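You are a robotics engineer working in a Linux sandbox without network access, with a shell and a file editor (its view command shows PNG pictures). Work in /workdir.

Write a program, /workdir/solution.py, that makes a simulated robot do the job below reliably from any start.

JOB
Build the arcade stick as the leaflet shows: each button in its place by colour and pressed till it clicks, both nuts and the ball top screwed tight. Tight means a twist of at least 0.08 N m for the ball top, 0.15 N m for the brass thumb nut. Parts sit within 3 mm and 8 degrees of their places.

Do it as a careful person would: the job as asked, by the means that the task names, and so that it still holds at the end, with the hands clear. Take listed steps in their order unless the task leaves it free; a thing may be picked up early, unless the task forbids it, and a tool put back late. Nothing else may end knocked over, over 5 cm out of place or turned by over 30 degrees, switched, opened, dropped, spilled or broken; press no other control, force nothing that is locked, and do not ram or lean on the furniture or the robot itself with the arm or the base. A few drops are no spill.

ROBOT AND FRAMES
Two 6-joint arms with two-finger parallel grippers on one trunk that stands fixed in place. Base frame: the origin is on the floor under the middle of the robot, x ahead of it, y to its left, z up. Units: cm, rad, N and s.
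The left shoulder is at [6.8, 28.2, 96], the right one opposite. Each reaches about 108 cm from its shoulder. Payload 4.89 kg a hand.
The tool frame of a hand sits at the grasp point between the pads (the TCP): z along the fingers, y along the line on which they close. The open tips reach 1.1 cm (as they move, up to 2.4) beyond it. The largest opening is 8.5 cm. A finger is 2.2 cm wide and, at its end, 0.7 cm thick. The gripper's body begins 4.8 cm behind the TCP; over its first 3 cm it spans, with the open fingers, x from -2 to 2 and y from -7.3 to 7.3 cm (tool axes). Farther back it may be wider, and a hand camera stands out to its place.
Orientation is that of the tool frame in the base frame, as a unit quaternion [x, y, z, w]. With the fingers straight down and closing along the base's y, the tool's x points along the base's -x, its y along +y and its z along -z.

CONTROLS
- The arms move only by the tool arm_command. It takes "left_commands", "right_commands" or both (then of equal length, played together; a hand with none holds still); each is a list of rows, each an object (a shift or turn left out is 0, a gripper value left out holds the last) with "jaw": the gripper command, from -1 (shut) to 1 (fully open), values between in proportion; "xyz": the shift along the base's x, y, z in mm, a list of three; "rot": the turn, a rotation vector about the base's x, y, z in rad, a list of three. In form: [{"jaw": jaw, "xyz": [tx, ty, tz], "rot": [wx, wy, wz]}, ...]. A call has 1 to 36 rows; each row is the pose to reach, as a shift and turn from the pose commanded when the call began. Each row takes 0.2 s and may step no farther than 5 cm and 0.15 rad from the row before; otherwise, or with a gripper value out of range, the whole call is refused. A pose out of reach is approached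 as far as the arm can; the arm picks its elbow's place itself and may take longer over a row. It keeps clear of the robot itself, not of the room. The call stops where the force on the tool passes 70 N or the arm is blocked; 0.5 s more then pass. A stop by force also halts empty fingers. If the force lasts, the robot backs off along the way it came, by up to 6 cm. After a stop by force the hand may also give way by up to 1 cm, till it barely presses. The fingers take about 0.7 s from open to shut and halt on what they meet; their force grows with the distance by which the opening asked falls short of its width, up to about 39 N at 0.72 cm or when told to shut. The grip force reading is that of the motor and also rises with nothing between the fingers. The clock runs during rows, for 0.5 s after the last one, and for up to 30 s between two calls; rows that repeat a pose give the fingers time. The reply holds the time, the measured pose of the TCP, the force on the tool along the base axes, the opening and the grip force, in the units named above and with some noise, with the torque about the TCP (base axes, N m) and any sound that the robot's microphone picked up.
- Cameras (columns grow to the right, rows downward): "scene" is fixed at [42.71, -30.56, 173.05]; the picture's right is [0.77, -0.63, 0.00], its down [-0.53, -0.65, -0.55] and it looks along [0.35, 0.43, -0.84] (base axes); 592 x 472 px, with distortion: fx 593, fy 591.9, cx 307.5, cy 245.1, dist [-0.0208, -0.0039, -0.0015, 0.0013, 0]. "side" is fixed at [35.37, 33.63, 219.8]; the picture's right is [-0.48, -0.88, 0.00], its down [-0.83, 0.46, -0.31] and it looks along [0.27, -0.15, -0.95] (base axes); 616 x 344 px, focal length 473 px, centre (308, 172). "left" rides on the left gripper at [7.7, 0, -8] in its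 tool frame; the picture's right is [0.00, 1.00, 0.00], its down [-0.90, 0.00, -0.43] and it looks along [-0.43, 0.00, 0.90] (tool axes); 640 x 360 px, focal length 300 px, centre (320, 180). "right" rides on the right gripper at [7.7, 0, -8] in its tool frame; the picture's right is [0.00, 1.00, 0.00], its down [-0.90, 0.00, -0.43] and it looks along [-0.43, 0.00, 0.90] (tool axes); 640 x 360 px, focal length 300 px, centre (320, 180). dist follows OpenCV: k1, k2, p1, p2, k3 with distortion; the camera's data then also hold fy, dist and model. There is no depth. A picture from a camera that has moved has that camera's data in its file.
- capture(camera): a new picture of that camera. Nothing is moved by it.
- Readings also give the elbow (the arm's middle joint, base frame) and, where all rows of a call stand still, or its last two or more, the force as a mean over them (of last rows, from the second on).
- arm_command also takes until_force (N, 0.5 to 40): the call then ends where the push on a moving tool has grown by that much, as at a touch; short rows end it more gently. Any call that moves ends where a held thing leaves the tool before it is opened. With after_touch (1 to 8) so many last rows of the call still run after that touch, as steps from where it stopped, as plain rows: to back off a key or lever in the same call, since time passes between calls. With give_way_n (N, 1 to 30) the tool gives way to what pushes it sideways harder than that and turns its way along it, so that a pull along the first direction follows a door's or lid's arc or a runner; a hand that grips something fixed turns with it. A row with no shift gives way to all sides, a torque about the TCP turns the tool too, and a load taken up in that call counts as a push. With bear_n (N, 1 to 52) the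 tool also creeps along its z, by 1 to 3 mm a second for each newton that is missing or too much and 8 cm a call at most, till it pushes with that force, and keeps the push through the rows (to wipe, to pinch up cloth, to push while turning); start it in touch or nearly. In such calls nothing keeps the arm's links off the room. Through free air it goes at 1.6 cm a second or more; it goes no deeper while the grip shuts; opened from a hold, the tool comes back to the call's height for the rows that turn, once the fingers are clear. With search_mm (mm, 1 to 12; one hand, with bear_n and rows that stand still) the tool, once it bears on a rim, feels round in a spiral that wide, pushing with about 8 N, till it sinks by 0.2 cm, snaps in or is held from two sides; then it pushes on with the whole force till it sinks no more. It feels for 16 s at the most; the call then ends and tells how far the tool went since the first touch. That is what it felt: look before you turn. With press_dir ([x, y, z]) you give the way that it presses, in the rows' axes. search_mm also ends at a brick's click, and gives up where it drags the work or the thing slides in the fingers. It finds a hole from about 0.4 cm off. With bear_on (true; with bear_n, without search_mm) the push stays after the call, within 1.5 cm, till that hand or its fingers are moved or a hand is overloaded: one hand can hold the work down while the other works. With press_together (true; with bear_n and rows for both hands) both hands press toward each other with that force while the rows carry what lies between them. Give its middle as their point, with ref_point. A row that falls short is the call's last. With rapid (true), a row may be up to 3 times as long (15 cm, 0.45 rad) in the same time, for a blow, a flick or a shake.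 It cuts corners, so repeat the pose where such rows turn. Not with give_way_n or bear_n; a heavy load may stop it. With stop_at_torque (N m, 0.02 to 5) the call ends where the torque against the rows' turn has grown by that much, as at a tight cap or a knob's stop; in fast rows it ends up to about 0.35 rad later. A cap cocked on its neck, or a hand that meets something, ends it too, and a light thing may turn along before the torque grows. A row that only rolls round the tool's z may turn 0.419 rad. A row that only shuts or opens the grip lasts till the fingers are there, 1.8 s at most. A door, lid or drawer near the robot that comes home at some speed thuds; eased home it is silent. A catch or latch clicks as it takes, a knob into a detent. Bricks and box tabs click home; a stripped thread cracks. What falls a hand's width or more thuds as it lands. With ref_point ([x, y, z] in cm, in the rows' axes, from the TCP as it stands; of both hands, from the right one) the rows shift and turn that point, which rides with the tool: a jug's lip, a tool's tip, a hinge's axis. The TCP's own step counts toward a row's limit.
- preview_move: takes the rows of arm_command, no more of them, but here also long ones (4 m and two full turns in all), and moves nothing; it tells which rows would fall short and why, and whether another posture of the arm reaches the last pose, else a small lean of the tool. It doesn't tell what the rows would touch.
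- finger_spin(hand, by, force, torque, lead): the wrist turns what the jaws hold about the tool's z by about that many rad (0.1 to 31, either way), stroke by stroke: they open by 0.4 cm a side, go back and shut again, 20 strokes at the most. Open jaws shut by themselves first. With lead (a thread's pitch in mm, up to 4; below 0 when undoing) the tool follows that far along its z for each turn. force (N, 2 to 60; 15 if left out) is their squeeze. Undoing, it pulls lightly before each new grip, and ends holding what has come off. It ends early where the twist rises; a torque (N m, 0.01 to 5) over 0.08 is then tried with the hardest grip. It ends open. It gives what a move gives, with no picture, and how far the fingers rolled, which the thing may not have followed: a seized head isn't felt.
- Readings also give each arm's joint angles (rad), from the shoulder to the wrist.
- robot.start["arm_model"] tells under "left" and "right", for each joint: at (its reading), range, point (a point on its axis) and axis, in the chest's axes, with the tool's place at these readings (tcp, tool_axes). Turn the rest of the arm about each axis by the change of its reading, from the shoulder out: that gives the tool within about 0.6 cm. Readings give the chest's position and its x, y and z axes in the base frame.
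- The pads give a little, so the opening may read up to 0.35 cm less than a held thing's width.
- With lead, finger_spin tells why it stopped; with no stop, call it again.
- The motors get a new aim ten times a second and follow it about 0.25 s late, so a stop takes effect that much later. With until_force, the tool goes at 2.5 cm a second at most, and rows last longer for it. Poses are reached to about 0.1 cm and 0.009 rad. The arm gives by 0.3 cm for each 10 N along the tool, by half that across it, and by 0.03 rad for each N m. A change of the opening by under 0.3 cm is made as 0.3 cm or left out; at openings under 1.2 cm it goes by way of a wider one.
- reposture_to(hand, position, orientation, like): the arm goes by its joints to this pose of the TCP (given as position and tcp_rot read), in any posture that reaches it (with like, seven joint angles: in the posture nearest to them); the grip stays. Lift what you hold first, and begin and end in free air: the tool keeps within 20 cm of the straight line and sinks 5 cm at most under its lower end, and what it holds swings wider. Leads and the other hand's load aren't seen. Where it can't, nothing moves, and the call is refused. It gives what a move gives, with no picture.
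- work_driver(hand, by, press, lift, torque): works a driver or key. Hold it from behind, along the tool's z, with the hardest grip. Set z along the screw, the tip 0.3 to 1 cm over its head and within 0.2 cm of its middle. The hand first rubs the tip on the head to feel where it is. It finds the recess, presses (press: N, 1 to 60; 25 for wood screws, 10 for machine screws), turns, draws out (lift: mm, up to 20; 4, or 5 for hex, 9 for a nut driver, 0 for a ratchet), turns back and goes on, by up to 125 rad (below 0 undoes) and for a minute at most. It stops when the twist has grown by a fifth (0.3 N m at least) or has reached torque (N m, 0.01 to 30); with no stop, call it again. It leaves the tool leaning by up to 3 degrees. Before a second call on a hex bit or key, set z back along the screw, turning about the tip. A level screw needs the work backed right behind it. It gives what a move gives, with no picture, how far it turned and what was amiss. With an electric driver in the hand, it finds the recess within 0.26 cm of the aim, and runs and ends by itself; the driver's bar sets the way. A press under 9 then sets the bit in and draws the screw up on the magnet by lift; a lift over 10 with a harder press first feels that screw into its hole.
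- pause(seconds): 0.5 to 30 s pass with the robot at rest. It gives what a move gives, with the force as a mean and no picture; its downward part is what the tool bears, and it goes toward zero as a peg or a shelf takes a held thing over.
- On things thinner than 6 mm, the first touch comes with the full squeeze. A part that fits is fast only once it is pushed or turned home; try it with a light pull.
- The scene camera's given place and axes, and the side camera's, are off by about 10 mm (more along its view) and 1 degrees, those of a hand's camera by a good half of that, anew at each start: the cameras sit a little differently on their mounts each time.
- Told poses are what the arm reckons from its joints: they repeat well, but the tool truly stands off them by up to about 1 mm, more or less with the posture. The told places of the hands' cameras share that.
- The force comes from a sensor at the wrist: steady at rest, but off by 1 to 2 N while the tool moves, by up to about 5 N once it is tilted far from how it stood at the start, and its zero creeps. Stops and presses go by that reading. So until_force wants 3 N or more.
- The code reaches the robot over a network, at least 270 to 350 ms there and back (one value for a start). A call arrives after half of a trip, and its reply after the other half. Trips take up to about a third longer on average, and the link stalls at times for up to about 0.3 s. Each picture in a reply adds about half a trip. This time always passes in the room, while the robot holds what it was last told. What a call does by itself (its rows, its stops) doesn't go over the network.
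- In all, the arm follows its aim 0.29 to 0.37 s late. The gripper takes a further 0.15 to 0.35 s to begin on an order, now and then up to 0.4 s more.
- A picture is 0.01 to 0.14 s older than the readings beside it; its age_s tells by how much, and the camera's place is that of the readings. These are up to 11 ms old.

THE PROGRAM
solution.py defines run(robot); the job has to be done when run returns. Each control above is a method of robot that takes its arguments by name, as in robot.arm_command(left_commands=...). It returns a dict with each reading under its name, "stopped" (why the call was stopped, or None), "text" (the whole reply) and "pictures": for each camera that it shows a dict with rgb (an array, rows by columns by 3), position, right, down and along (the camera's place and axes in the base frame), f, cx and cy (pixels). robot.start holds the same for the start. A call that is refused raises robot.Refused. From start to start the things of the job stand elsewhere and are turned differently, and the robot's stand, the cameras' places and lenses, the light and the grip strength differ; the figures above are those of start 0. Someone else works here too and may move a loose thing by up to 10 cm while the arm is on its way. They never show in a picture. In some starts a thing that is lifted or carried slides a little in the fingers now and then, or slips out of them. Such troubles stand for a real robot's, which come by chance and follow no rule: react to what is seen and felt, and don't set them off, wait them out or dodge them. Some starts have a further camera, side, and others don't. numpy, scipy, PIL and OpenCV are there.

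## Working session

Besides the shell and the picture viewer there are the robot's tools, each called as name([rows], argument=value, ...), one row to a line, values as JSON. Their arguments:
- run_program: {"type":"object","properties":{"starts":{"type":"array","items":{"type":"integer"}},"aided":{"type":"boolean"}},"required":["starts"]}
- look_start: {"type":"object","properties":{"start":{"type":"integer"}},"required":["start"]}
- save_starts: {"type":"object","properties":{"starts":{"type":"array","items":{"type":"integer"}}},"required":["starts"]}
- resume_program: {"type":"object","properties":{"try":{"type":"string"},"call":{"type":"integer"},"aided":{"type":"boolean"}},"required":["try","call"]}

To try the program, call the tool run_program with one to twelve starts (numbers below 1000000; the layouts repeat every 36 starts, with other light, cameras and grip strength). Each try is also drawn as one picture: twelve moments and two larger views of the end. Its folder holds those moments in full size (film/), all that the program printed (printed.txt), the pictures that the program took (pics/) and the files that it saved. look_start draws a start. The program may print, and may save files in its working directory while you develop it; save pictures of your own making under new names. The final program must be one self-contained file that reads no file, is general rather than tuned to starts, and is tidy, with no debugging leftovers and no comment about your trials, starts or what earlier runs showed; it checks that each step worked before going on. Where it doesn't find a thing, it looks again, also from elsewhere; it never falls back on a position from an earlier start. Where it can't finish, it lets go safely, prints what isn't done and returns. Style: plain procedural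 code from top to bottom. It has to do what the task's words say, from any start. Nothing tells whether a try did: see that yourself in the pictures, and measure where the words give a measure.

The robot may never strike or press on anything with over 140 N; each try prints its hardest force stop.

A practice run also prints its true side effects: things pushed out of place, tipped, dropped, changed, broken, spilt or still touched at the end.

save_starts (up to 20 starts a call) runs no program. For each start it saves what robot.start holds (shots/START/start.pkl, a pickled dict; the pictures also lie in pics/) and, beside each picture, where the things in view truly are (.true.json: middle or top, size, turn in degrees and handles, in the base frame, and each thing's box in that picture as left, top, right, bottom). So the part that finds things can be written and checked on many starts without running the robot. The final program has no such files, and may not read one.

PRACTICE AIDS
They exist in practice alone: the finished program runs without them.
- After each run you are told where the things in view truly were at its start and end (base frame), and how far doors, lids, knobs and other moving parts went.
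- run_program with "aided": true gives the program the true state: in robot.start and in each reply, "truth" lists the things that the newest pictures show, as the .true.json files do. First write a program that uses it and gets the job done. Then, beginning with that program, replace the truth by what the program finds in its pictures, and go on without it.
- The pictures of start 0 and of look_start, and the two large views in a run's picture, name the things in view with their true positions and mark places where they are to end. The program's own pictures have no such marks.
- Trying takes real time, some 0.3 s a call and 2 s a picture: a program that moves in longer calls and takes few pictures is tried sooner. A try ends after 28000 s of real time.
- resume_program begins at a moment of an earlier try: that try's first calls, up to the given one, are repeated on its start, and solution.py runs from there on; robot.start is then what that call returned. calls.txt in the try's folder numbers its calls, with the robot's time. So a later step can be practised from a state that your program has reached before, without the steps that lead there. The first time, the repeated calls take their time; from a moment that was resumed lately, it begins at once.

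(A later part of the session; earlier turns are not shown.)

```bash
cd /workdir && cat src/a_shapes.py src/b_vision.py
```

```text
import numpy as np
import cv2
from scipy.spatial.transform import Rotation

UP = np.array([0.0, 0.0, 1.0])
BOX, ROD, BALL = 0, 2, 3      # kinds of solid, by how many of their axes are round


# ---------------------------------------------------------------- small geometry

def unit(v):
    v = np.asarray(v, float)
    return v / np.maximum(np.linalg.norm(v, axis=-1, keepdims=True), 1e-9)


def turn(rotvec):
    return Rotation.from_rotvec(rotvec).as_matrix()


def spin(angle):
    return turn([0.0, 0.0, angle])


def heading(angle):
    return np.array([np.cos(angle), np.sin(angle), 0.0])


def bearing(v):
    return np.arctan2(v[1], v[0])


def wrap(angle):
    return (angle + np.pi) % (2 * np.pi) - np.pi


def swing(a, b):
    """The shortest turn that takes direction a to direction b."""
    axis = np.cross(a, b)
    if np.linalg.norm(axis) < 1e-8:
        axis = np.cross(a, [0.6, 0.8, 0.0])
    return turn(unit(axis) * np.arccos(np.clip(np.dot(a, b), -1, 1)))


def tilt(thing):
    return np.degrees(np.arccos(np.clip(thing['R'][2, 2], -1, 1)))


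def to_world(thing, points):
    return np.asarray(points, float) @ thing['R'].T + thing['p']


# ---------------------------------------------------------------- shapes of the parts

def box(x0, x1, y0, y1, z0, z1):
    return BOX, np.array([x0 + x1, y0 + y1, z0 + z1]) / 2, np.abs([x1 - x0, y1 - y0, z1 - z0]) / 2


def rod(radius, z0, z1, x=0.0, y=0.0):
    return ROD, np.array([x, y, (z0 + z1) / 2]), np.array([radius, radius, (z1 - z0) / 2])


def edge(points, face_a, face_b, weight):
    """Rows of: a point on an edge, the normals of its two faces, its weight when both faces show."""
    n = len(points)
    return np.hstack([points, np.broadcast_to(face_a, (n, 3)), np.broadcast_to(face_b, (n, 3)),
                      np.full((n, 1), weight)])


def ring(radius, z, facing=1, outward=1, x=0.0, y=0.0, weight=0.5, step=0.25):
    n = max(10, int(2 * np.pi * radius / step))
    out = np.array([heading(2 * np.pi * i / n) for i in range(n)])
    return edge(out * radius + [x, y, z], facing * UP, outward * out, weight)


def frame(x, y, half_x, half_y, z, facing=1, outward=1, weight=0.5, step=0.4):
    rows = []
    for out, depth, length in (([1, 0, 0], half_x, half_y), ([0, 1, 0], half_y, half_x)):
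        for side in (np.array(out), -np.array(out)):
            along = np.linspace(0.25 - length, length - 0.25, max(3, int(2 * length / step)))
            points = side * depth + np.outer(along, np.cross(UP, side)) + [x, y, z]
            rows.append(edge(points, facing * UP, outward * side, weight))
    return np.vstack(rows)


def posts(half_x, half_y, z0, z1):
    heights = np.arange(z0 + 0.2, z1 - 0.1, 0.4)
    return np.vstack([edge(np.outer(heights, UP) + [a * half_x, b * half_y, 0], [a, 0, 0], [0, b, 0], 0.0)
                      for a in (-1, 1) for b in (-1, 1)])


def shape(solid, edges, top, **more):
    size = max(np.linalg.norm(np.abs(centre) + half) for _, centre, half in solid)
    return dict(solid=solid, edges=np.vstack(edges), top=top, size=size, **more)


def turned(sections, more_edges=(), **more):
    """The shape of a part made of coaxial sections (radius, from, to), listed from its foot."""
    edges = list(more_edges)
    for i, (radius, z0, z1) in enumerate(sections):
        if i == 0 or sections[i - 1][0] < radius:
            edges.append(ring(radius, z0, -1))
        if i == len(sections) - 1 or sections[i + 1][0] < radius:
            edges.append(ring(radius, z1))
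    return shape([rod(*s) for s in sections], edges, sections[-1][2], **more)


STUDS = [(-13.1, -7.0), (13.1, 7.0)]
SHAFT = (-7.8, -0.6)
SMALL_HOLES = [(2.7, 5.5), (6.5, 5.5)]
UPPER_ROW = [(-1.1, -0.2), (2.7, 1.3), (6.5, 1.3), (10.3, 0.7)]
LOWER_ROW = [(-1.1, -4.2), (2.7, -2.7), (6.5, -2.7), (10.3, -3.3)]
HOLES = [(h, r) for holes, r in ((STUDS, 0.3), ([SHAFT] + SMALL_HOLES, 1.2), (UPPER_ROW + LOWER_ROW, 1.5))
         for h in holes]

# The origin of the panel is on its top face, that of the case is level with its rim.
SHAPES = {
    'panel': shape(
        [box(-14, 14, -9, 9, -0.4, 0)],
        [frame(0, 0, 14, 9, 0, weight=0), frame(0, 0, 14, 9, -0.4, -1)]
        + [ring(r, 0, 1, -1, x, y, weight=0) for (x, y), r in HOLES], 0.0),
    'case': shape(
        [box(-13.95, 13.95, s * 7.25, s * 8.95, -5.2, -0.12) for s in (-1, 1)]
        + [box(s * 12.25, s * 13.95, -8.95, 8.95, -5.2, -0.12) for s in (-1, 1)]
        + [box(-10.7, -4.9, s * 2.56 - 0.6, s * 2.92 - 0.6, -4.48, -3.3) for s in (-1, 1)]
        + [box(s * 2.56 - 7.8, s * 2.92 - 7.8, -3.5, 2.3, -4.48, -3.3) for s in (-1, 1)]
        + [box(-13.9, 13.9, -8.9, 8.9, -5.2, -4.48)] + [rod(0.25, 0, 1.4, x, y) for x, y in STUDS],
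        [frame(0, 0, 13.96, 8.96, -0.12, weight=0.2), frame(0, 0, 12.25, 7.24, -0.12, 1, -1, weight=0.2),
         frame(0, 0, 14, 9, -5.15, -1), posts(13.96, 8.96, -5.2, -0.1), frame(0, 0, 12.21, 7.2, -4.47, 1, -1),
         frame(*SHAFT, 2.93, 2.93, -3.28, weight=0, step=0.2), frame(*SHAFT, 2.92, 2.92, -4.47, step=0.2),
         frame(*SHAFT, 2.56, 2.56, -3.3, 1, -1, weight=0, step=0.2), frame(4, 4.52, 3.55, 1.9, -4.33, weight=0)], 0.0,
        hull=[box(-13.9, 13.9, -8.9, 8.9, -5.2, -0.12)]),
    'lever': shape(
        [box(-2.5, 2.5, -2.5, 2.5, -3.2, 0), rod(0.325, 0, 4.3), rod(0.275, 4.3, 5.3)],
        [frame(0, 0, 2.5, 2.5, 0, step=0.2), frame(0, 0, 2.46, 2.46, -3.2, -1), posts(2.48, 2.48, -3.2, 0),
         ring(0.25, 5.3, weight=0)], 0.0),
    'strip': shape([box(-13.4, 13.4, -2.1, 2.1, -1, 0)], [frame(0, 0, 13.4, 2.1, 0, weight=0.2), frame(0, 0, 13.4, 2.1, -1, -1)], 0.0),
    'button': turned([(1.27, -1.5, -1.28), (1.46, -1.28, 0.7), (1.65, 0.7, 1.07), (1.25, 1.07, 1.45)]),
    'small button': turned([(0.97, -1.5, -1.28), (1.16, -1.28, 0.7), (1.35, 0.7, 1.07), (0.95, 1.07, 1.45)]),
    'nut': turned([(0.62, -1.1, -0.05), (1.18, -0.05, 1.1)], [ring(0.27, -1.1, -1, -1)]),
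    'sleeve': turned([(0.6, -2.1, 2.1)], [ring(0.4, 2.1, 1, -1), ring(0.4, -2.1, -1, -1)]),
    'washer': turned([(1.9, -0.1, 0.1)], [ring(0.7, 0.1, 1, -1), ring(0.7, -0.1, -1, -1)]),
    'ball': shape([(BALL, np.zeros(3), np.full(3, 1.75)), rod(0.9, -1.76, -1.4)],
                  [ring(0.32, -1.76, -1, -1, weight=1, step=0.1), ring(0.9, -1.76, -1, weight=0.3)], 1.75),
    'peg': turned([(0.35, -2.0, 0)]),
    'spot': turned([(1.8, -1.5, 1.8)]),
}
ROUND = ('button', 'small button', 'nut', 'sleeve', 'washer', 'ball')


def make(kind, p, R=np.eye(3), **more):
    return dict(kind=kind, shape=SHAPES[kind], p=np.array(p, float), R=R, **more)


def gap(thing, points):
    """Signed distance from each point to the thing."""
    local = (points - thing['p']) @ thing['R']
    nearest = np.full(local.shape[:-1], np.inf)
    for k, centre, half in thing['shape']['solid']:
        d = local - centre
        over = np.abs(d[..., k:]) - half[k:]
        if k:
            over = np.concatenate([np.linalg.norm(d[..., :k], axis=-1, keepdims=True) - half[0], over], axis=-1)
        nearest = np.minimum(nearest, np.linalg.norm(np.maximum(over, 0), axis=-1) + np.minimum(over.max(-1), 0))
    return nearest


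def hides(thing, points, eye, shrink=0.02):
    """Whether the thing lies between each point and the eye."""
    start = (points - thing['p']) @ thing['R']
    way = (eye - points) @ thing['R'] + 1e-9
    hidden = np.zeros(len(points), bool)
    for k, centre, half in thing['shape']['solid']:
        d, half = start - centre, half - shrink
        t0, t1 = (-half[k:] - d[:, k:]) / way[:, k:], (half[k:] - d[:, k:]) / way[:, k:]
        enter, leave = np.minimum(t0, t1).max(1, initial=0.0), np.maximum(t0, t1).min(1, initial=1.0)
        if k:
            a, b = (way[:, :k] ** 2).sum(1), (way[:, :k] * d[:, :k]).sum(1)
            root = np.sqrt(np.maximum(b * b - a * ((d[:, :k] ** 2).sum(1) - half[0] ** 2), 0))
            enter, leave = np.maximum(enter, (-b - root) / a), np.minimum(leave, (root - b) / a)
        hidden |= enter < leave
    return hidden


def contour(thing, eye):
    """The thing's edges as seen from the eye: points and outward directions in its own frame, and weights."""
    local_eye = (eye - thing['p']) @ thing['R']
    edges = thing['shape']['edges']
    points, face_a, face_b = edges[:, :3], edges[:, 3:6], edges[:, 6:9]
    sight = unit(local_eye - points)
    a, b = (face_a * sight).sum(1), (face_b * sight).sum(1)
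    weight = np.where(a * b < 0, 1.0, np.where(a > 0, edges[:, 9], 0.0))
    out = unit(np.cross(np.cross(face_a, face_b), sight))
    out *= np.sign((out * (face_a + face_b)).sum(1))[:, None]
    rows = [np.c_[points, out, weight]]
    for k, centre, half in thing['shape']['solid']:
        to_eye = (local_eye - centre) * ([1, 1, 0] if k == ROD else 1)
        sine = half[0] / max(np.linalg.norm(to_eye), 1e-6)
        if k == BOX or sine > 0.9:
            continue
        if k == ROD:
            n = max(1, int(2 * half[2] / 0.25))
            across = np.outer(np.repeat([-1, 1], n), np.cross(UP, unit(to_eye)))
            along = np.outer(np.tile((2 * np.arange(n) + 1) / n - 1, 2), UP * half[2])
        else:
            across = np.array([heading(i * np.pi / 24) for i in range(48)]) @ swing(UP, unit(to_eye)).T
            along = 0.0
        out = across * np.sqrt(1 - sine ** 2) + unit(to_eye) * sine
        rows.append(np.c_[centre + out * half[0] + along, out, np.ones(len(out))])
    rows = np.vstack(rows)
    rows = rows[rows[:, 6] > 0]
    return rows[:, :3], rows[:, 3:6], rows[:, 6]


def tip_reach(opening):
    return 2.4 - 0.025 * (opening - 1.3) ** 2


def hand_solid(opening):
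    """The gripper, its camera and the wrist, in the tool frame."""
    inner, tip = opening / 2, tip_reach(opening)
    solid = [box(-2, 2, -3.8, 3.8, -10, -4.8), rod(4.0, -24, -10), box(-5.4, -3, -1.7, 1.7, -12, -8),
             box(6.6, 10, -1.4, 1.4, -11.2, -8.1)]
    for s in (-1, 1):
        solid += [box(-1.1, 1.1, s * inner, s * (inner + 0.7), tip - 0.7, tip),
                  box(-1.1, 1.1, s * inner, s * (inner + 1.25), tip - 3.9, tip - 0.7),
                  box(-1.9, 1.9, s * inner, s * (inner + 3.2), tip - 5.6, tip - 3.9),
                  box(-2, 2, s * min(inner, 1.5), s * max(inner + 3.2, 6.5), -9.3, tip - 5.6)]
    return solid


# ---------------------------------------------------------------- pictures

MOUNT = {'left': np.zeros(6), 'right': np.zeros(6)}     # shift and turn of each hand camera on its mount


def develop(picture, hand, tool_p, tool_R, opening):
    """A picture with what is needed to measure in it."""
    axes = np.array([picture['right'], picture['down'], picture['along']], float).T
    light = (picture['rgb'].astype(np.float32) / 255) ** 2.2
    return dict(hand=hand, at=np.array(picture['position'], float), axes=Rotation.from_matrix(axes).as_matrix(),
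                f=picture['f'], centre=np.array([picture['cx'], picture['cy']]) - 0.5, light=light,
                tool_p=tool_p, tool_R=tool_R, opening=opening)


def camera(view):
    mount = MOUNT[view['hand']]
    return view['at'] + view['axes'] @ mount[:3], view['axes'] @ turn(mount[3:])


def project(view, points):
    eye, axes = camera(view)
    local = (points - eye) @ axes
    return local[..., :2] / np.maximum(local[..., 2:], 0.5) * view['f'] + view['centre']


def sample(image, pixels):
    pixels = np.asarray(pixels, np.float32)
    flat = pixels.reshape(-1, pixels.shape[-2], 2) if pixels.ndim > 2 else pixels[None]
    values = cv2.remap(image, flat, None, cv2.INTER_LINEAR, borderMode=cv2.BORDER_CONSTANT)
    return values.reshape(pixels.shape[:-1] + image.shape[2:])


def unblocked(view):
    """A mask of the picture without its border and the hand's own fingers."""
    key = tuple(MOUNT[view['hand']].round(2))
    if view.get('mask_for') != key:
        mask = np.zeros(view['light'].shape[:2], np.uint8)
        mask[3:-3, 3:-3] = 1
        margin = 0.08 if MOUNT[view['hand']].any() else 0.8
        signs = np.array([[a, b, c] for a in (-1, 1) for b in (-1, 1) for c in (-1, 1)])
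        for _, centre, half in hand_solid(view['opening'])[4:]:
            corners = project(view, (centre + signs * (half + margin)) @ view['tool_R'].T + view['tool_p'])
            cv2.fillConvexPoly(mask, cv2.convexHull(corners.round().astype(np.int32)), 0)
        view['mask'], view['mask_for'] = mask.astype(np.float32), key
    return view['mask']


def tone(light):
    """Brightness and two colour differences, about as the eye weighs them."""
    r, g, b = np.moveaxis(np.log(light + 0.02), -1, 0)
    return np.stack([0.2 * (r + g + b), r - g, (r + g) / 2 - b], axis=-1)


# ---------------------------------------------------------------- fitting a shape to the edges in pictures

def find_edges(thing, view, span, others=()):
    """For each visible point of the thing's contour, the nearest clear edge within span pixels."""
    eye = camera(view)[0]
    local, out, weight = contour(thing, eye)
    if len(local) < 3:
        return None
    points = to_world(thing, local)
    pixels = project(view, points)
    seen = sample(unblocked(view), pixels) > 0.99
    for other in (thing, *others):
        seen[seen] = ~hides(other, points[seen], eye)
    if seen.sum() < 3:
        return None
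    local, out, weight, points, pixels = local[seen], out[seen], weight[seen], points[seen], pixels[seen]
    tangent = np.cross(out @ thing['R'].T, unit(eye - points))
    along = unit(project(view, points + 0.01 * tangent) - pixels)
    normal = along[:, ::-1] * [1, -1]
    steps = np.arange(-span - 1.5, span + 1.51, 0.5)
    line = pixels[:, None] + normal[:, None] * steps[:, None]
    light = sum(sample(view['light'], line + along[:, None] * side) for side in (-1.2, 0, 1.2)) / 3
    contrast = np.linalg.norm(tone(light[:, 3:]) - tone(light[:, :-3]), axis=2)
    middles = (steps[3:] + steps[:-3]) / 2
    crest = (contrast >= np.roll(contrast, 1, 1)) & (contrast >= np.roll(contrast, -1, 1))
    crest[:, [0, -1]] = False
    merit = crest * contrast ** 0.7 * np.exp(-(middles / (0.8 * span)) ** 2)
    rows, best = np.arange(len(pixels)), merit.argmax(1)

    # A blurred edge lies where the light itself, not its logarithm, changes fastest.
    change = light[:, 3:] - light[:, :-3]
    way = unit(change[rows, best] / (light[rows, best] + light[rows, best + 3] + 0.1) ** 2)
    slope = np.maximum((change * way[:, None]).sum(2), 0) * (np.abs(middles - middles[best, None]) < 1.6)
    slope = np.maximum(slope - 0.6 * slope.max(1, keepdims=True), 0)
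    offset = (slope * middles).sum(1) / (slope.sum(1) + 1e-9)
    strength = contrast[rows, best] * (merit[rows, best] > 0)
    return dict(view=view, local=local, normal=normal, pixel=pixels + normal * offset[:, None], offset=offset,
                weight=weight, trust=strength ** 2 / (strength ** 2 + 0.15 ** 2))


def solve(thing, prior, matches, spread, tolerance, rounds=2, with_mount=False):
    """Moves the thing, and on request the camera's mount, so that its contour meets the edges found."""
    stiffness = 1 / np.r_[spread, [1.0] * 3 + [0.02] * 3 if with_mount else [1e-6] * 6] ** 2
    mount = MOUNT[matches[0]['view']['hand']]
    for _ in range(rounds):
        strayed = np.r_[thing['p'] - prior['p'], Rotation.from_matrix(thing['R'] @ prior['R'].T).as_rotvec(),
                        mount * with_mount]
        normal_matrix, pull = np.diag(stiffness), -stiffness * strayed
        for m in matches:
            view = m['view']
            eye, axes = camera(view)
            points = to_world(thing, m['local'])
            seen = (points - eye) @ axes
            miss = ((m['pixel'] - project(view, points)) * m['normal']).sum(1)
            rate = np.c_[m['normal'], -(m['normal'] * seen[:, :2]).sum(1) / seen[:, 2]] * view['f'] / seen[:, 2:]
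            moved = rate @ axes.T
            jacobian = np.c_[moved, np.cross(points - thing['p'], moved), -rate, -np.cross(seen, rate)]
            weight = m['weight'] * m['trust'] / (1 + (miss / tolerance) ** 2) ** 2 / (2 * tolerance) ** 2
            normal_matrix += jacobian.T @ (jacobian * weight[:, None])
            pull += jacobian.T @ (miss * weight)
        step = np.linalg.solve(normal_matrix, pull)
        thing['p'], thing['R'] = thing['p'] + step[:3], turn(step[3:6]) @ thing['R']
        mount += step[6:] * with_mount


def fit(thing, views, spread, spans=(6, 4, 3, 2, 2), others=(), with_mount=False):
    """A copy of the thing, fitted to the views; its 'support' is the share of its contour that shows."""
    fitted = dict(thing, support=0.0)
    for span in spans:
        matches = [m for m in (find_edges(fitted, view, span, others) for view in views) if m]
        if not matches:
            return fitted
        solve(fitted, thing, matches, spread, 0.5 * span, with_mount=with_mount)
    weight, trust, offset = (np.concatenate([m[key] for m in matches]) for key in ('weight', 'trust', 'offset'))
    fitted['support'] = (weight * trust * np.exp(-offset ** 2 / 1.5)).sum() / (weight.sum() + 3)
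    return fitted


def best_fit(guesses, views, spread, **options):
    return max((fit(guess, views, spread, **options) for guess in guesses), key=lambda thing: thing['support'])


# ---------------------------------------------------------------- finding the large things by their outline

def level_grid(centre, half_x, half_y, cell):
    x, y = np.meshgrid(np.arange(-half_x, half_x + cell, cell), np.arange(-half_y, half_y + cell, cell), indexing='ij')
    return np.stack([x, y, 0 * x], axis=-1) + centre


def scan(kind, views, centre, half_x, half_y, yaws, cell=0.25, count=1, allowed=None):
    """The places around the centre where the outline of the kind's top face best matches the views."""
    border = SHAPES[kind]['size']
    grid = level_grid(centre, half_x + border, half_y + border, cell)
    field, cover = np.zeros(grid.shape[:2], complex), np.full(grid.shape[:2], 0.3)
    for view in views:
        pixels = project(view, grid)
        seen = cv2.erode(sample(unblocked(view), pixels), np.ones((5, 5))) > 0.99
        flat = cv2.GaussianBlur(tone(sample(cv2.blur(view['light'], (2, 2), anchor=(0, 0)), pixels - 0.5)), (0, 0), 0.8)
        doubled = ((np.gradient(flat, axis=0) + 1j * np.gradient(flat, axis=1)) ** 2).sum(2)
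        field += seen * doubled / (np.abs(doubled) + 0.01)
        cover += seen
    field /= cover
    field = [cv2.GaussianBlur(part.astype(np.float32), (0, 0), 0.8) for part in (field.real, field.imag)]
    edges = SHAPES[kind]['edges']
    edges = edges[np.abs(edges[:, 2]) < 0.2]
    reach = int(border / cell) + 1
    best, best_yaw = np.full(grid.shape[:2], -1.0), np.zeros(grid.shape[:2])
    for yaw in yaws:
        cells = ((edges[:, :3] @ spin(yaw).T)[:, :2] / cell).round().astype(int) + reach
        angles = 2 * (np.arctan2(edges[:, 7], edges[:, 6]) + yaw)
        score = 0
        for part, wave in zip(field, (np.cos, np.sin)):
            template = np.zeros((2 * reach + 1, 2 * reach + 1), np.float32)
            np.add.at(template, tuple(cells.T), wave(angles) / len(edges))
            score = score + cv2.filter2D(part, -1, template, borderType=cv2.BORDER_CONSTANT)
        best_yaw[score > best] = yaw
        best = np.maximum(best, score)
    best[(np.abs(grid - centre)[..., :2] > [half_x, half_y]).any(2)] = -1
    if allowed:
        best[~allowed(grid)] = -1
    found = []
    for _ in range(count):
        at = np.unravel_index(best.argmax(), best.shape)
        found.append(make(kind, grid[at], spin(best_yaw[at]), score=best[at]))
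        best[np.linalg.norm(grid - grid[at], axis=2) < 1.2] = -1
    return found
```

```bash
cd /workdir && cat src/c_parts.py src/d_plan.py
```

```text
# ---------------------------------------------------------------- finding the small parts by colour and contour

MAT, TABLE = 75.6, 75.0                                  # heights of the cutting mat and of the bench under it
MAT_COLOUR = np.array([0.166, 0.286, 0.189], np.float32)
WORLD = {}                                               # the large things by kind, as last seen
SPOTS = []                                               # the loose small parts, as last seen
ASSEMBLY = []                                            # the case and all that is in its place on it
KINDS = {'teal': ['button'], 'purple': ['button'], 'orange': ['button'], 'yellow': ['button', 'nut'],
         'white': ['small button'], 'red': ['ball'], 'black': ['sleeve'], 'grey': ['washer']}
BLOB = {'teal': (1.5, 1.5), 'purple': (1.5, 1.5), 'orange': (1.5, 1.5), 'yellow': (1.3, 1.5), 'white': (1.2, 2.2),
        'red': (1.7, 1.7), 'black': (0.7, 2.0), 'grey': (1.8, 1.4)}   # radius, and height over what it stands on


def ramp(value, low, high):
    return np.clip((value - low) / (high - low), 0, 1)


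def tints(view):
    """How much each pixel looks like each colour, with the green mat as the reference for light and cast."""
    if 'tints' not in view:
        light = cv2.GaussianBlur(view['light'], (0, 0), 0.8)
        few = light[::4, ::4].reshape(-1, 3) + 0.004
        hue = np.log(few[:, [0, 2]] / few[:, [1]])
        green = (np.abs(hue - [-0.6, -0.45]) < [0.4, 0.45]).all(1) & (few[:, 1] > 0.08)
        if green.mean() > 0.02:
            green &= np.linalg.norm(hue - np.median(hue[green], axis=0), axis=1) < 0.2
            light = light * (MAT_COLOUR / np.median(few[green], axis=0))
        r, g, b = np.moveaxis(np.log(light + 0.01), -1, 0)
        red, blue, level = r - g, b - g, light.mean(2)
        reddish = ramp(red + 0.3 * blue, 0.75, 1.1)
        yellowish = ramp(-red - 0.3 * blue, -0.08, 0.04)
        view['tints'] = {
            'mat': ramp(np.hypot(red + 0.52, blue + 0.39), 0.28, 0.16),
            'teal': ramp(red, -0.7, -0.95) * ramp(blue, -0.55, -0.35),
            'purple': ramp(blue, 0.15, 0.45),
            'red': reddish,
            'yellow': ramp(blue, -0.6, -0.9) * yellowish,
            'orange': ramp(red - blue, 1.15, 1.5) * ramp(blue, -0.62, -0.78) * (1 - yellowish) * (1 - reddish),
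            'white': ramp(np.hypot(red + 0.03, blue + 0.12), 0.42, 0.25) * ramp(level, 0.2, 0.35),
            'black': ramp(level / cv2.GaussianBlur(level, (0, 0), 14), 0.65, 0.4) * ramp(level, 0.12, 0.07)
            * ramp(red, 0.45, 0.25) * ramp(red, -0.6, -0.45) * ramp(blue, -0.7, -0.5) * ramp(blue, 0.3, 0.15),
            'dark': ramp(level / np.percentile(level[::4, ::4], 85), 0.45, 0.3),
            'grey': ramp(np.hypot(red - 0.05, blue + 0.04), 0.3, 0.15) * ramp(level, 0.25, 0.17) * ramp(level, 0.03, 0.05)}
    return view['tints']


def large_things():
    return [thing for kind, thing in WORLD.items() if kind != 'mat']


def mounted_parts():
    return [thing for thing in ASSEMBLY if thing['kind'] in ROUND]


def within(thing, points, half_x, half_y):
    local = (points - thing['p']) @ thing['R']
    return (np.abs(local[..., 0]) < half_x) & (np.abs(local[..., 1]) < half_y)


def on_mat(points, margin=0.0):
    return within(WORLD['mat'], points, *(WORLD['mat']['half'] - margin))


def ground(points):
    """The height of what a loose part would rest on at each point."""
    height = np.where(on_mat(points), MAT, TABLE)
    for kind, half_x, half_y, rise in (('strip', 13.4, 2.1, 0), ('case', 14, 9, 0), ('case', 12.2, 7.2, -4.45),
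                                       ('panel', 14, 9, 0)):
        if kind in WORLD:
            height = np.where(within(WORLD[kind], points, half_x, half_y), WORLD[kind]['p'][2] + rise, height)
    return height


def mosaic(views, colour, grid):
    """The colour at each point of the grid, averaged over the views that see it, and their number."""
    total, cover = np.zeros(grid.shape[:2], np.float32), np.zeros(grid.shape[:2], np.float32)
    for view in views:
        pixels = project(view, grid)
        seen = sample(unblocked(view), pixels) > 0.99
        for thing in large_things():
            hull = dict(thing, shape={'solid': thing['shape'].get('hull', thing['shape']['solid'])})
            seen[seen] = ~hides(hull, grid[seen], camera(view)[0])
        total += seen * sample(tints(view)[colour], pixels)
        cover += seen
    return total / np.maximum(cover, 1), cover


def blobs(views, colour, centre, half_x, half_y):
    """Patches of the colour that are about the size of a part, the clearest first."""
    radius, rise = BLOB[colour]
    cell = 0.25
    grid = level_grid(centre, half_x + 3, half_y + 3, cell)
    grid[..., 2] = ground(grid) + rise
    share, cover = mosaic(views, colour, grid)
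    offsets = level_grid(np.zeros(3), 4, 4, cell)
    away, sector = np.linalg.norm(offsets, axis=2), (np.arctan2(offsets[..., 1], offsets[..., 0]) // (np.pi / 3)) % 6
    discs = [away < radius] + [(away > radius + 1.1) & (away < radius + 2.2) & (sector == i) for i in range(6)]
    inner, *outer = (cv2.filter2D(share, -1, disc / disc.sum()) for disc in discs)
    score = cv2.GaussianBlur(inner - np.sort(outer, axis=0)[-3:].mean(0), (0, 0), 1.5)
    score[(cover == 0) | (np.abs(grid - centre)[..., :2] > [half_x, half_y]).any(2) | ~on_mat(grid, -10)] = 0
    found = []
    while score.max() > 0.08:
        at = np.unravel_index(score.argmax(), score.shape)
        found.append(make('spot', grid[at], colour=colour, score=score[at]))
        score[np.linalg.norm((grid - grid[at])[..., :2], axis=2) < 2.3] = 0
    return found


def resting_axes(kind):
    """The ways in which a part's axis may point when it lies at rest."""
    tilts = {'button': [(0, 1), (18, 6), (84, 18), (180, 1)], 'nut': [(0, 1), (63, 12), (90, 14), (180, 1)],
             'sleeve': [(0, 1), (90, 26)], 'washer': [(0, 1)], 'ball': [(0, 1)]}[kind.split()[-1]]
    return [np.sin(np.radians(t)) * heading(2 * np.pi * i / n) + np.cos(np.radians(t)) * UP
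            for t, n in tilts for i in range(n)]


def reach_along(part, direction):
    """How far the part reaches from its origin in the direction."""
    way = direction @ part['R']
    return max(centre @ way + (half[0] if k == BALL else half[0] * np.hypot(*way[:2]) + half[2] * abs(way[2]) if k == ROD
                               else half @ np.abs(way)) for k, centre, half in part['shape']['solid'])


def hover(part):
    """How far the part floats over, or sinks into, what is under it."""
    around = part['p'] + np.array([0 * UP] + [heading(a) for a in np.arange(6) * np.pi / 3])
    return np.abs(part['p'][2] - reach_along(part, -UP) - ground(around)).min()


def patch(view, middle, half):
    steps = np.arange(-half, half + 1.0)
    return np.stack(np.meshgrid(steps, steps), axis=-1) + middle


def silhouette(part, view, pixels):
    eye, axes = camera(view)
    rays = np.concatenate([(pixels - view['centre']) / view['f'], np.ones(pixels.shape[:-1] + (1,))], axis=-1)
    return hides(part, (eye + 90 * rays @ axes.T).reshape(-1, 3), eye, 0).reshape(pixels.shape[:-1])


def best_place(part, views, places):
    """Of the places, the one where the part's contour and colour best match the views, and how well."""
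    score = np.zeros(len(places))
    for view in views:
        eye = camera(view)[0]
        middle = project(view, part['p'])
        half = int(1.25 * view['f'] * (part['shape']['size'] + 0.2) / np.linalg.norm(part['p'] - eye))
        if 'slopes' not in view:
            flat = cv2.GaussianBlur(tone(view['light']), (0, 0), 1.2)
            doubled = ((np.gradient(flat, axis=1) + 1j * np.gradient(flat, axis=0)) ** 2).sum(2)
            doubled = unblocked(view) * doubled / (np.abs(doubled) + 0.004)
            view['slopes'] = np.dstack([doubled.real, doubled.imag]).astype(np.float32)
        local, out, weight = contour(part, eye)
        points = to_world(part, local)
        seen = ~hides(part, points, eye)
        pixels = project(view, points[seen])
        dx, dy = (project(view, points[seen] + 0.01 * out[seen] @ part['R'].T) - pixels).T
        waves = np.exp(2j * np.arctan2(dy, dx)) * weight[seen] / weight[seen].sum()
        lines = np.zeros((2 * half + 1, 2 * half + 1), complex)
        np.add.at(lines, tuple(np.clip((pixels - middle).round().astype(int) + half, 0, 2 * half).T[::-1]), waves)
        inside = silhouette(part, view, patch(view, middle, half)[::2, ::2]).astype(np.float32)
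        inside = cv2.resize(inside, lines.shape)
        rim = cv2.dilate(inside, np.ones((9, 9))) - inside
        shifts = project(view, places) - middle
        wide = half + int(np.abs(shifts).max()) + 1
        window = patch(view, middle, wide)
        slopes, colour = sample(view['slopes'], window), sample(tints(view)[part['colour']] * unblocked(view), window)
        match = (cv2.filter2D(slopes[..., 0], -1, lines.real) + cv2.filter2D(slopes[..., 1], -1, lines.imag)
                 + 0.6 * cv2.filter2D(colour, -1, inside / inside.sum() - rim / rim.sum()))
        score += sample(match, shifts + wide)
    return places[score.argmax()], score.max() / len(views)


def colour_match(part, views, surroundings=1.0):
    """The share of the part's silhouette that has its colour, less the share of its surroundings."""
    shares = []
    for view in views:
        window = patch(view, project(view, part['p']), 60)[::2, ::2]
        inside = silhouette(part, view, window).astype(np.float32)
        seen = sample(unblocked(view), window)
        rim = (cv2.dilate(inside, np.ones((5, 5))) - inside) * seen
        colour = sample(tints(view)[part['colour']], window)
        shares.append((colour * inside * seen).sum() / ((inside * seen).sum() + 5)
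                      - surroundings * (colour * rim).sum() / (rim.sum() + 5))
    return np.mean(shares)


def standing_out(part):
    """The piece of a mounted part that stands over the panel."""
    low = WORLD['panel']['p'][2] - part['p'][2]
    solid = [rod(half[0], max(centre[2] - half[2], low), centre[2] + half[2]) if k == ROD else (k, centre, half)
             for k, centre, half in part['shape']['solid'] if centre[2] + half[2] > low]
    return dict(part, shape=dict(part['shape'], solid=solid))


def ball_axis(ball, views):
    """The ball top's axis, from the dark hole in its collar; None where no view shows that hole."""
    axes = np.array([np.sin(t) * heading(a) + np.cos(t) * UP for t in np.radians(np.arange(40, 181, 4))
                     for a in np.arange(0, 2 * np.pi, 0.07 / max(np.sin(t), 0.03))])
    across = unit(np.cross(axes, [0.6, 0.8, 0.001]))
    circle = np.stack([across * np.cos(a) + np.cross(axes, across) * np.sin(a) for a in np.arange(8) * np.pi / 4], 1)
    total, cover = np.zeros(len(axes)), np.full(len(axes), 0.4)
    for view in views:
        hole = ball['p'] - 1.76 * axes
        red = np.log(view['light'][..., 0] + 0.02)
        dark, collar = (sample(red, project(view, hole[:, None] + r * circle)) for r in (0.16, 0.58))
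        facing = ramp((unit(camera(view)[0] - hole) * -axes).sum(1), 0.3, 0.6) * sample(unblocked(view), project(view, hole))
        total += facing * (collar.min(1) - dark.mean(1))
        cover += facing
    contrast = total / cover
    log('  hole contrast', contrast.max(), axes[contrast.argmax()])  #D
    return axes[contrast.argmax()] if contrast.max() > 0.4 else None


def identify(spot, views, reach=1.6):
    """What the coloured spot most likely is and how it lies; its 'merit' tells how well that fits the views."""
    others = large_things() + mounted_parts()
    level = level_grid(spot['p'], reach, reach, 0.1).reshape(-1, 3)
    guesses = []
    for kind in KINDS[spot['colour']]:
        for axis in resting_axes(kind):
            part = make(kind, spot['p'], swing(UP, axis), colour=spot['colour'])
            floors = np.unique(ground(level))
            if kind == 'washer':
                floors = np.r_[floors, floors + 1.2]
            heights = floors + reach_along(part, -UP)
            places = np.vstack([level + (height - spot['p'][2]) * UP for height in heights])
            part['p'], part['merit'] = best_place(part, views, places)
            guesses.append(part)
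    guesses.sort(key=lambda part: -part['merit'])
    fits = []
    for guess in guesses[:5] + [part for part in guesses[5:] if tilt(part) < 1]:
        lean = 1e-4 if guess['kind'] == 'ball' else 0.02 if tilt(guess) % 180 < 1 else 0.12
        part = fit(guess, views, [0.3, 0.3, 0.1, lean, lean, lean], (4, 3, 2, 2), others)
        raised = part['kind'] == 'washer'
        buried = max(-min(gap(thing, part['p']) for thing in others) + 0.25, 0) * (not raised)
        part['merit'] = (part['support'] + 0.6 * colour_match(part, views) - buried
                         - 0.4 * max(hover(part) - 0.15 - 1.3 * raised, 0))
        fits.append(part)
    fits.sort(key=lambda part: -part['merit'])
    part = fits[0]
    log('  identify', spot['colour'], spot['p'], [(f['kind'], round(tilt(f)), round(f['merit'], 2)) for f in fits[:3]])  #D
    axis = ball_axis(part, views) if part['kind'] == 'ball' else None
    if axis is not None:
        part['R'] = swing(UP, axis)
    return part


# ---------------------------------------------------------------- what the arms reach, and what is in their way

SIDE = {'left': 1.0, 'right': -1.0}
DOWN = np.diag([-1.0, 1.0, -1.0])
CAMERA_AT, CAMERA_ALONG = np.array([7.7, 0.0, -8.0]), np.array([-0.432, 0.0, 0.902])
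SPINS = np.arange(24) * np.pi / 12
NEVER = 1000.0                                           # the cost of a pose that can't be used
FULL_STRETCH = 79.8

# Where each kind is held (in its own frame), its width there, and how far the finger tips reach past that point.
GRIPS = {'button': ([0, 0, 0.88], 3.3, 0.6), 'small button': ([0, 0, 0.88], 2.7, 0.6), 'nut': ([0, 0, 0.55], 2.36, 0.7),
         'sleeve': ([0, 0, 1.4], 1.2, 0.7), 'washer': ([0, 0, 0], 3.8, 0.35), 'ball': ([0, 0, 0], 3.5, 0.9),
         'lever': ([0, 0, -0.6], 5.0, 0.6), 'panel': ([-1.1, -2.2, -0.2], 1.0, 1.6)}


def arm_base(hand):
    return np.array([6.0, 42.0 * SIDE[hand], 96.0])


def distance_out(hand, points):
    return np.linalg.norm((points - arm_base(hand))[..., :2], axis=-1)


def nearer_hand(point):
    """The left hand does most of the work; the right one serves what lies too far from it."""
    return 'left' if distance_out('left', point) < max(94, distance_out('right', point)) else 'right'


def wrist(hand, p, z):
    """For a tool at p that points along z: the centres of the wrist's joints, and the direction of zero roll."""
    last = p - 24.2 * z
    way = last - arm_base(hand)
    azimuth = np.arctan2(way[..., 1], way[..., 0]) + SIDE[hand] * np.arcsin(13.4 / np.maximum(distance_out(hand, last), 14))
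    across = np.stack([-np.sin(azimuth), np.cos(azimuth), 0 * azimuth], axis=-1)
    outward = unit(np.cross(z, across))
    middle = last - 10 * outward
    return np.stack([middle + SIDE[hand] * 13.4 * across, middle, last], axis=-2), outward


def stretch(hand, p, z):
    return np.linalg.norm(wrist(hand, p, z)[0][..., 0, :] - arm_base(hand), axis=-1)


def roll_of(hand, p, R):
    outward = wrist(hand, p, R[..., 2])[1]
    return np.arctan2(-(R[..., 0] * np.cross(outward, R[..., 2])).sum(-1), -(R[..., 0] * outward).sum(-1))


def rolled(hand, p, z, roll):
    outward = wrist(hand, p, z)[1]
    x = -outward * np.cos(roll)[..., None] - np.cross(outward, z) * np.sin(roll)[..., None]
    return np.stack([x, np.cross(z, x), z], axis=-1)


def strain(hand, p, R):
    """The cost of each tool pose for the arm's joints."""
    joints = wrist(hand, p, R[..., 2])[0]
    sideways = np.abs((unit(joints[..., 0, :] - joints[..., 1, :]) * R[..., 2]).sum(-1))
    length, roll = stretch(hand, p, R[..., 2]), np.abs(roll_of(hand, p, R))
    beyond = (length > FULL_STRETCH) | (length < 25) | (roll > 2.85) | (sideways > 0.87)
    return ramp(length, FULL_STRETCH - 2.5, FULL_STRETCH) + 0.1 * roll + NEVER * beyond


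def obstacles():
    pegs = [make('peg', to_world(WORLD['strip'], [along, 0, height]))
            for along, height in ((-11, 2.0), (-5.5, 1.5), (0, 0.7), (5.5, 0.7), (11, 0.7)) if 'strip' in WORLD]
    return large_things() + pegs + mounted_parts() + [spot for spot in SPOTS if spot['kind'] != 'spot' or spot['score'] > 0.3]


def probes(opening):
    """Points all over the hand, in the tool frame, each with the room that it needs."""
    rows = [[0, 0, z, 5.0] for z in (-13, -16, -20)]
    for kind, centre, half in hand_solid(opening):
        if kind == BOX:
            step = 1.15 if centre[2] > -2 else 1.9
            axes = [np.linspace(-h, h, int(np.ceil(2 * h / step)) + 1) for h in half]
            points = centre + np.stack(np.meshgrid(*axes), axis=-1).reshape(-1, 3)
            rows += list(np.c_[points, np.minimum(0.08 + 0.13 * (tip_reach(opening) - points[:, 2]), 1.2)])
    return np.array(rows)


def clearances(hand, p, R, probed, things):
    """For each tool pose, the room to spare from the bench and from each thing."""
    points = np.concatenate([p[:, None] + probed[:, :3] @ R.transpose(0, 2, 1), wrist(hand, p, R[..., 2])[0]], axis=1)
    room = np.broadcast_to(np.r_[probed[:, 3], 7.5, 7.5, 7.5], points.shape[:2])
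    floor = np.where(on_mat(points, -0.3), MAT, TABLE) if 'mat' in WORLD else MAT
    spare = [(points[..., 2] - floor - room).min(1)]
    for thing in things:
        near = np.linalg.norm(points - thing['p'], axis=2) < thing['shape']['size'] + room + 2
        if near.any():
            free = np.full(near.shape, 9.0)
            free[near] = gap(thing, points[near]) - room[near]
            spare.append(free.min(1))
    return np.array(spare)


def pose_cost(hand, p, R, opening, things, lift=4.0):
    """The cost of working at each tool pose, coming from straight above."""
    cost = np.maximum(strain(hand, p, R), strain(hand, p + lift * UP, R))
    usable = cost < NEVER
    if usable.any():
        spare = clearances(hand, p[usable], R[usable], probes(opening), things)
        cost[usable] += (4 * ramp(spare[1:], 0.9, -0.3) ** 3).sum(0) + NEVER * (spare.min(0) < -0.3)
    return cost


def leaning(spins, lean):
    """Tool orientations that close level, turned by each of the spins and leaning about the closing line."""
    return Rotation.from_rotvec(np.outer(spins, UP)).as_matrix() @ turn([0, lean, 0]) @ DOWN


def pad_corners(p, R, opening):
    corners = np.array([[x, y * (opening / 2 + 0.7), tip_reach(opening)] for x in (-1.1, 1.1) for y in (-1, 1)])
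    return p[..., None, :] + corners @ np.swapaxes(R, -1, -2)


def usual_grip(part):
    """Across the part's axis: the frame in which the jaws close level, their spins in it, and the hold's measures."""
    point, width, depth = GRIPS[part['kind']]
    slope = tilt(part)
    if part['kind'] == 'ball' and slope > 7:
        depth = 0.4
    return dict(frame=spin(bearing(part['R'][:, 2])) @ turn([0, np.radians(slope), 0]),
                spins=SPINS[::12] if 40 < slope < 172 else SPINS, point=to_world(part, point), width=width, depth=depth)


def level_grips(part):
    """Grips that take a part just as it lies: across it, and from end to end."""
    downhill = bearing(part['R'][:, 2])
    across = dict(usual_grip(part), frame=spin(downhill))
    if part['kind'] == 'ball' or not 40 < tilt(part) < 140:
        return [dict(across, spins=SPINS)]
    ahead, behind = (reach_along(part, way * heading(downhill)) for way in (1, -1))
    return [across, dict(across, spins=SPINS[6::12], width=ahead + behind, point=part['p'] + heading(downhill) * (ahead - behind) / 2)]


def plan_move(hand, part, hold, goal, goal_tilt=0.0, place_spins=SPINS, sweep=0, past=()):
    """The cheapest way to take the part by the hold, and to set it at the goal with the hold's frame at that tilt.

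    With sweep, the hand needs room to turn by that many spins either way at the goal.
    """
    kind, point, width = part['kind'], hold['point'], hold['width']
    opening = width + (1.9 if kind == 'panel' else 0.9)
    things = [thing for thing in obstacles() if thing is not part]
    at_goal = [thing for thing in things if thing['kind'] not in past]
    options = []
    for lean in np.radians(np.arange(-180, 180, 6) if kind in ROUND else [0]):
        R = hold['frame'] @ leaning(hold['spins'], lean)
        set_lean = min(wrap(lean + goal_tilt), wrap(lean - goal_tilt), key=abs)
        slant = np.arccos(np.clip(-R[:, 2, 2], -1, 1))
        cost = 2.5 * slant ** 2 + 0.6 * slant + 3 * np.abs(R[:, 2, 1]) + 2.5 * set_lean ** 2 + 0.6 * abs(set_lean)
        left_tilted = np.arccos(np.clip(part['R'][:, 2] @ R @ leaning([0], set_lean)[0, 2], -1, 1))
        cost += 5 * left_tilted + NEVER * (np.maximum(slant, abs(set_lean)) > 1.06)
        options.append((cost.min(), set_lean, R, cost, left_tilted))
    best = dict(cost=NEVER)
    for least, set_lean, R, cost, left_tilted in sorted(options, key=lambda option: option[0]):
        if least >= best['cost']:
            break
        p = point - R[:, :, 2] * (tip_reach(width) - hold['depth'])
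        corners = pad_corners(p, R, width)
        floor = np.maximum(ground(corners), ground(point)) if kind in ROUND else MAT
        room = point[2] - (ground(point) if kind in ROUND else MAT)
        raised = np.maximum(floor + min(0.15, 0.3 * room) - corners[..., 2], 0).max(1)
        too_high = corners[..., 2].min(1) + raised > point[2] - min(0.25, 0.4 * room)
        p = p + np.outer(raised, UP)
        cost = cost + raised + NEVER * too_high + pose_cost(hand, p, R, opening, things)
        i = cost.argmin()
        if cost[i] >= best['cost']:
            continue
        set_R = leaning(place_spins, set_lean)
        set_p = goal - set_R @ ((part['p'] - p[i]) @ R[i])
        set_costs = pose_cost(hand, set_p, set_R, opening, at_goal)
        swept = np.max([np.roll(set_costs, k) for k in range(-sweep, sweep + 1)], axis=0)
        if left_tilted[i] > 0.7:
            swept += righting_cost(goal, set_R @ R[i].T @ part['R'][:, 2], opening, things)
        j = swept.argmin()
        if cost[i] + swept[j] < best['cost']:
            best = dict(cost=cost[i] + swept[j], hand=hand, part=part, point=point, width=width, opening=opening, goal=goal,
                        pick_p=p[i], pick_R=R[i], set_p=set_p[j], set_R=set_R[j], spin_costs=np.roll(set_costs, -j))
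            best['lean'] = np.degrees([np.arccos(np.clip(-R[i, 2, 2], -1, 1)), set_lean, left_tilted[i]])  #D
    return best


def righting_cost(point, axes, opening, things):
    """For a part left lying at the point along each of the axes, the cost of taking it from its top's side."""
    azimuths = np.arctan2(axes[:, 1], axes[:, 0])
    R = np.vstack([leaning(azimuths, 0.75), leaning(azimuths + np.pi, -0.75)])
    costs = pose_cost(nearer_hand(point), point + 0.4 * UP - 1.7 * R[:, :, 2], R, opening, things)
    return np.minimum(costs.reshape(2, -1).min(0), 6)


def cheapest(plans):
    return min(plans, key=lambda plan: plan['cost'])


def viewpoints(hand, point, distance, slant):
    """Tool poses whose camera looks at the point, with the direction to that camera and a cost for each."""
    R = np.vstack([leaning(SPINS, lean) for lean in np.radians([-30, -15, 0, 12, 25])] * 3)
    further = np.repeat([0.0, 7.0, 15.0], len(R) // 3)
    to_eye = -R @ CAMERA_ALONG
    eyes = point + to_eye * (distance + further)[:, None]
    p = eyes - R @ CAMERA_AT
    things = obstacles()
    cost = strain(hand, p, R) + 0.12 * further + (3.0 if slant else 0.8) * (np.arccos(np.clip(to_eye[:, 2], -1, 1)) - slant) ** 2
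    usable = cost < NEVER
    cost[usable] += NEVER * (clearances(hand, p[usable], R[usable], probes(8.5), things).min(0) < 1.5)
    for thing in large_things():
        if gap(thing, point) > 0.1:
            cost += 4 * hides(thing, np.tile(point, (len(p), 1)), eyes)
    return p, R, to_eye, cost
```

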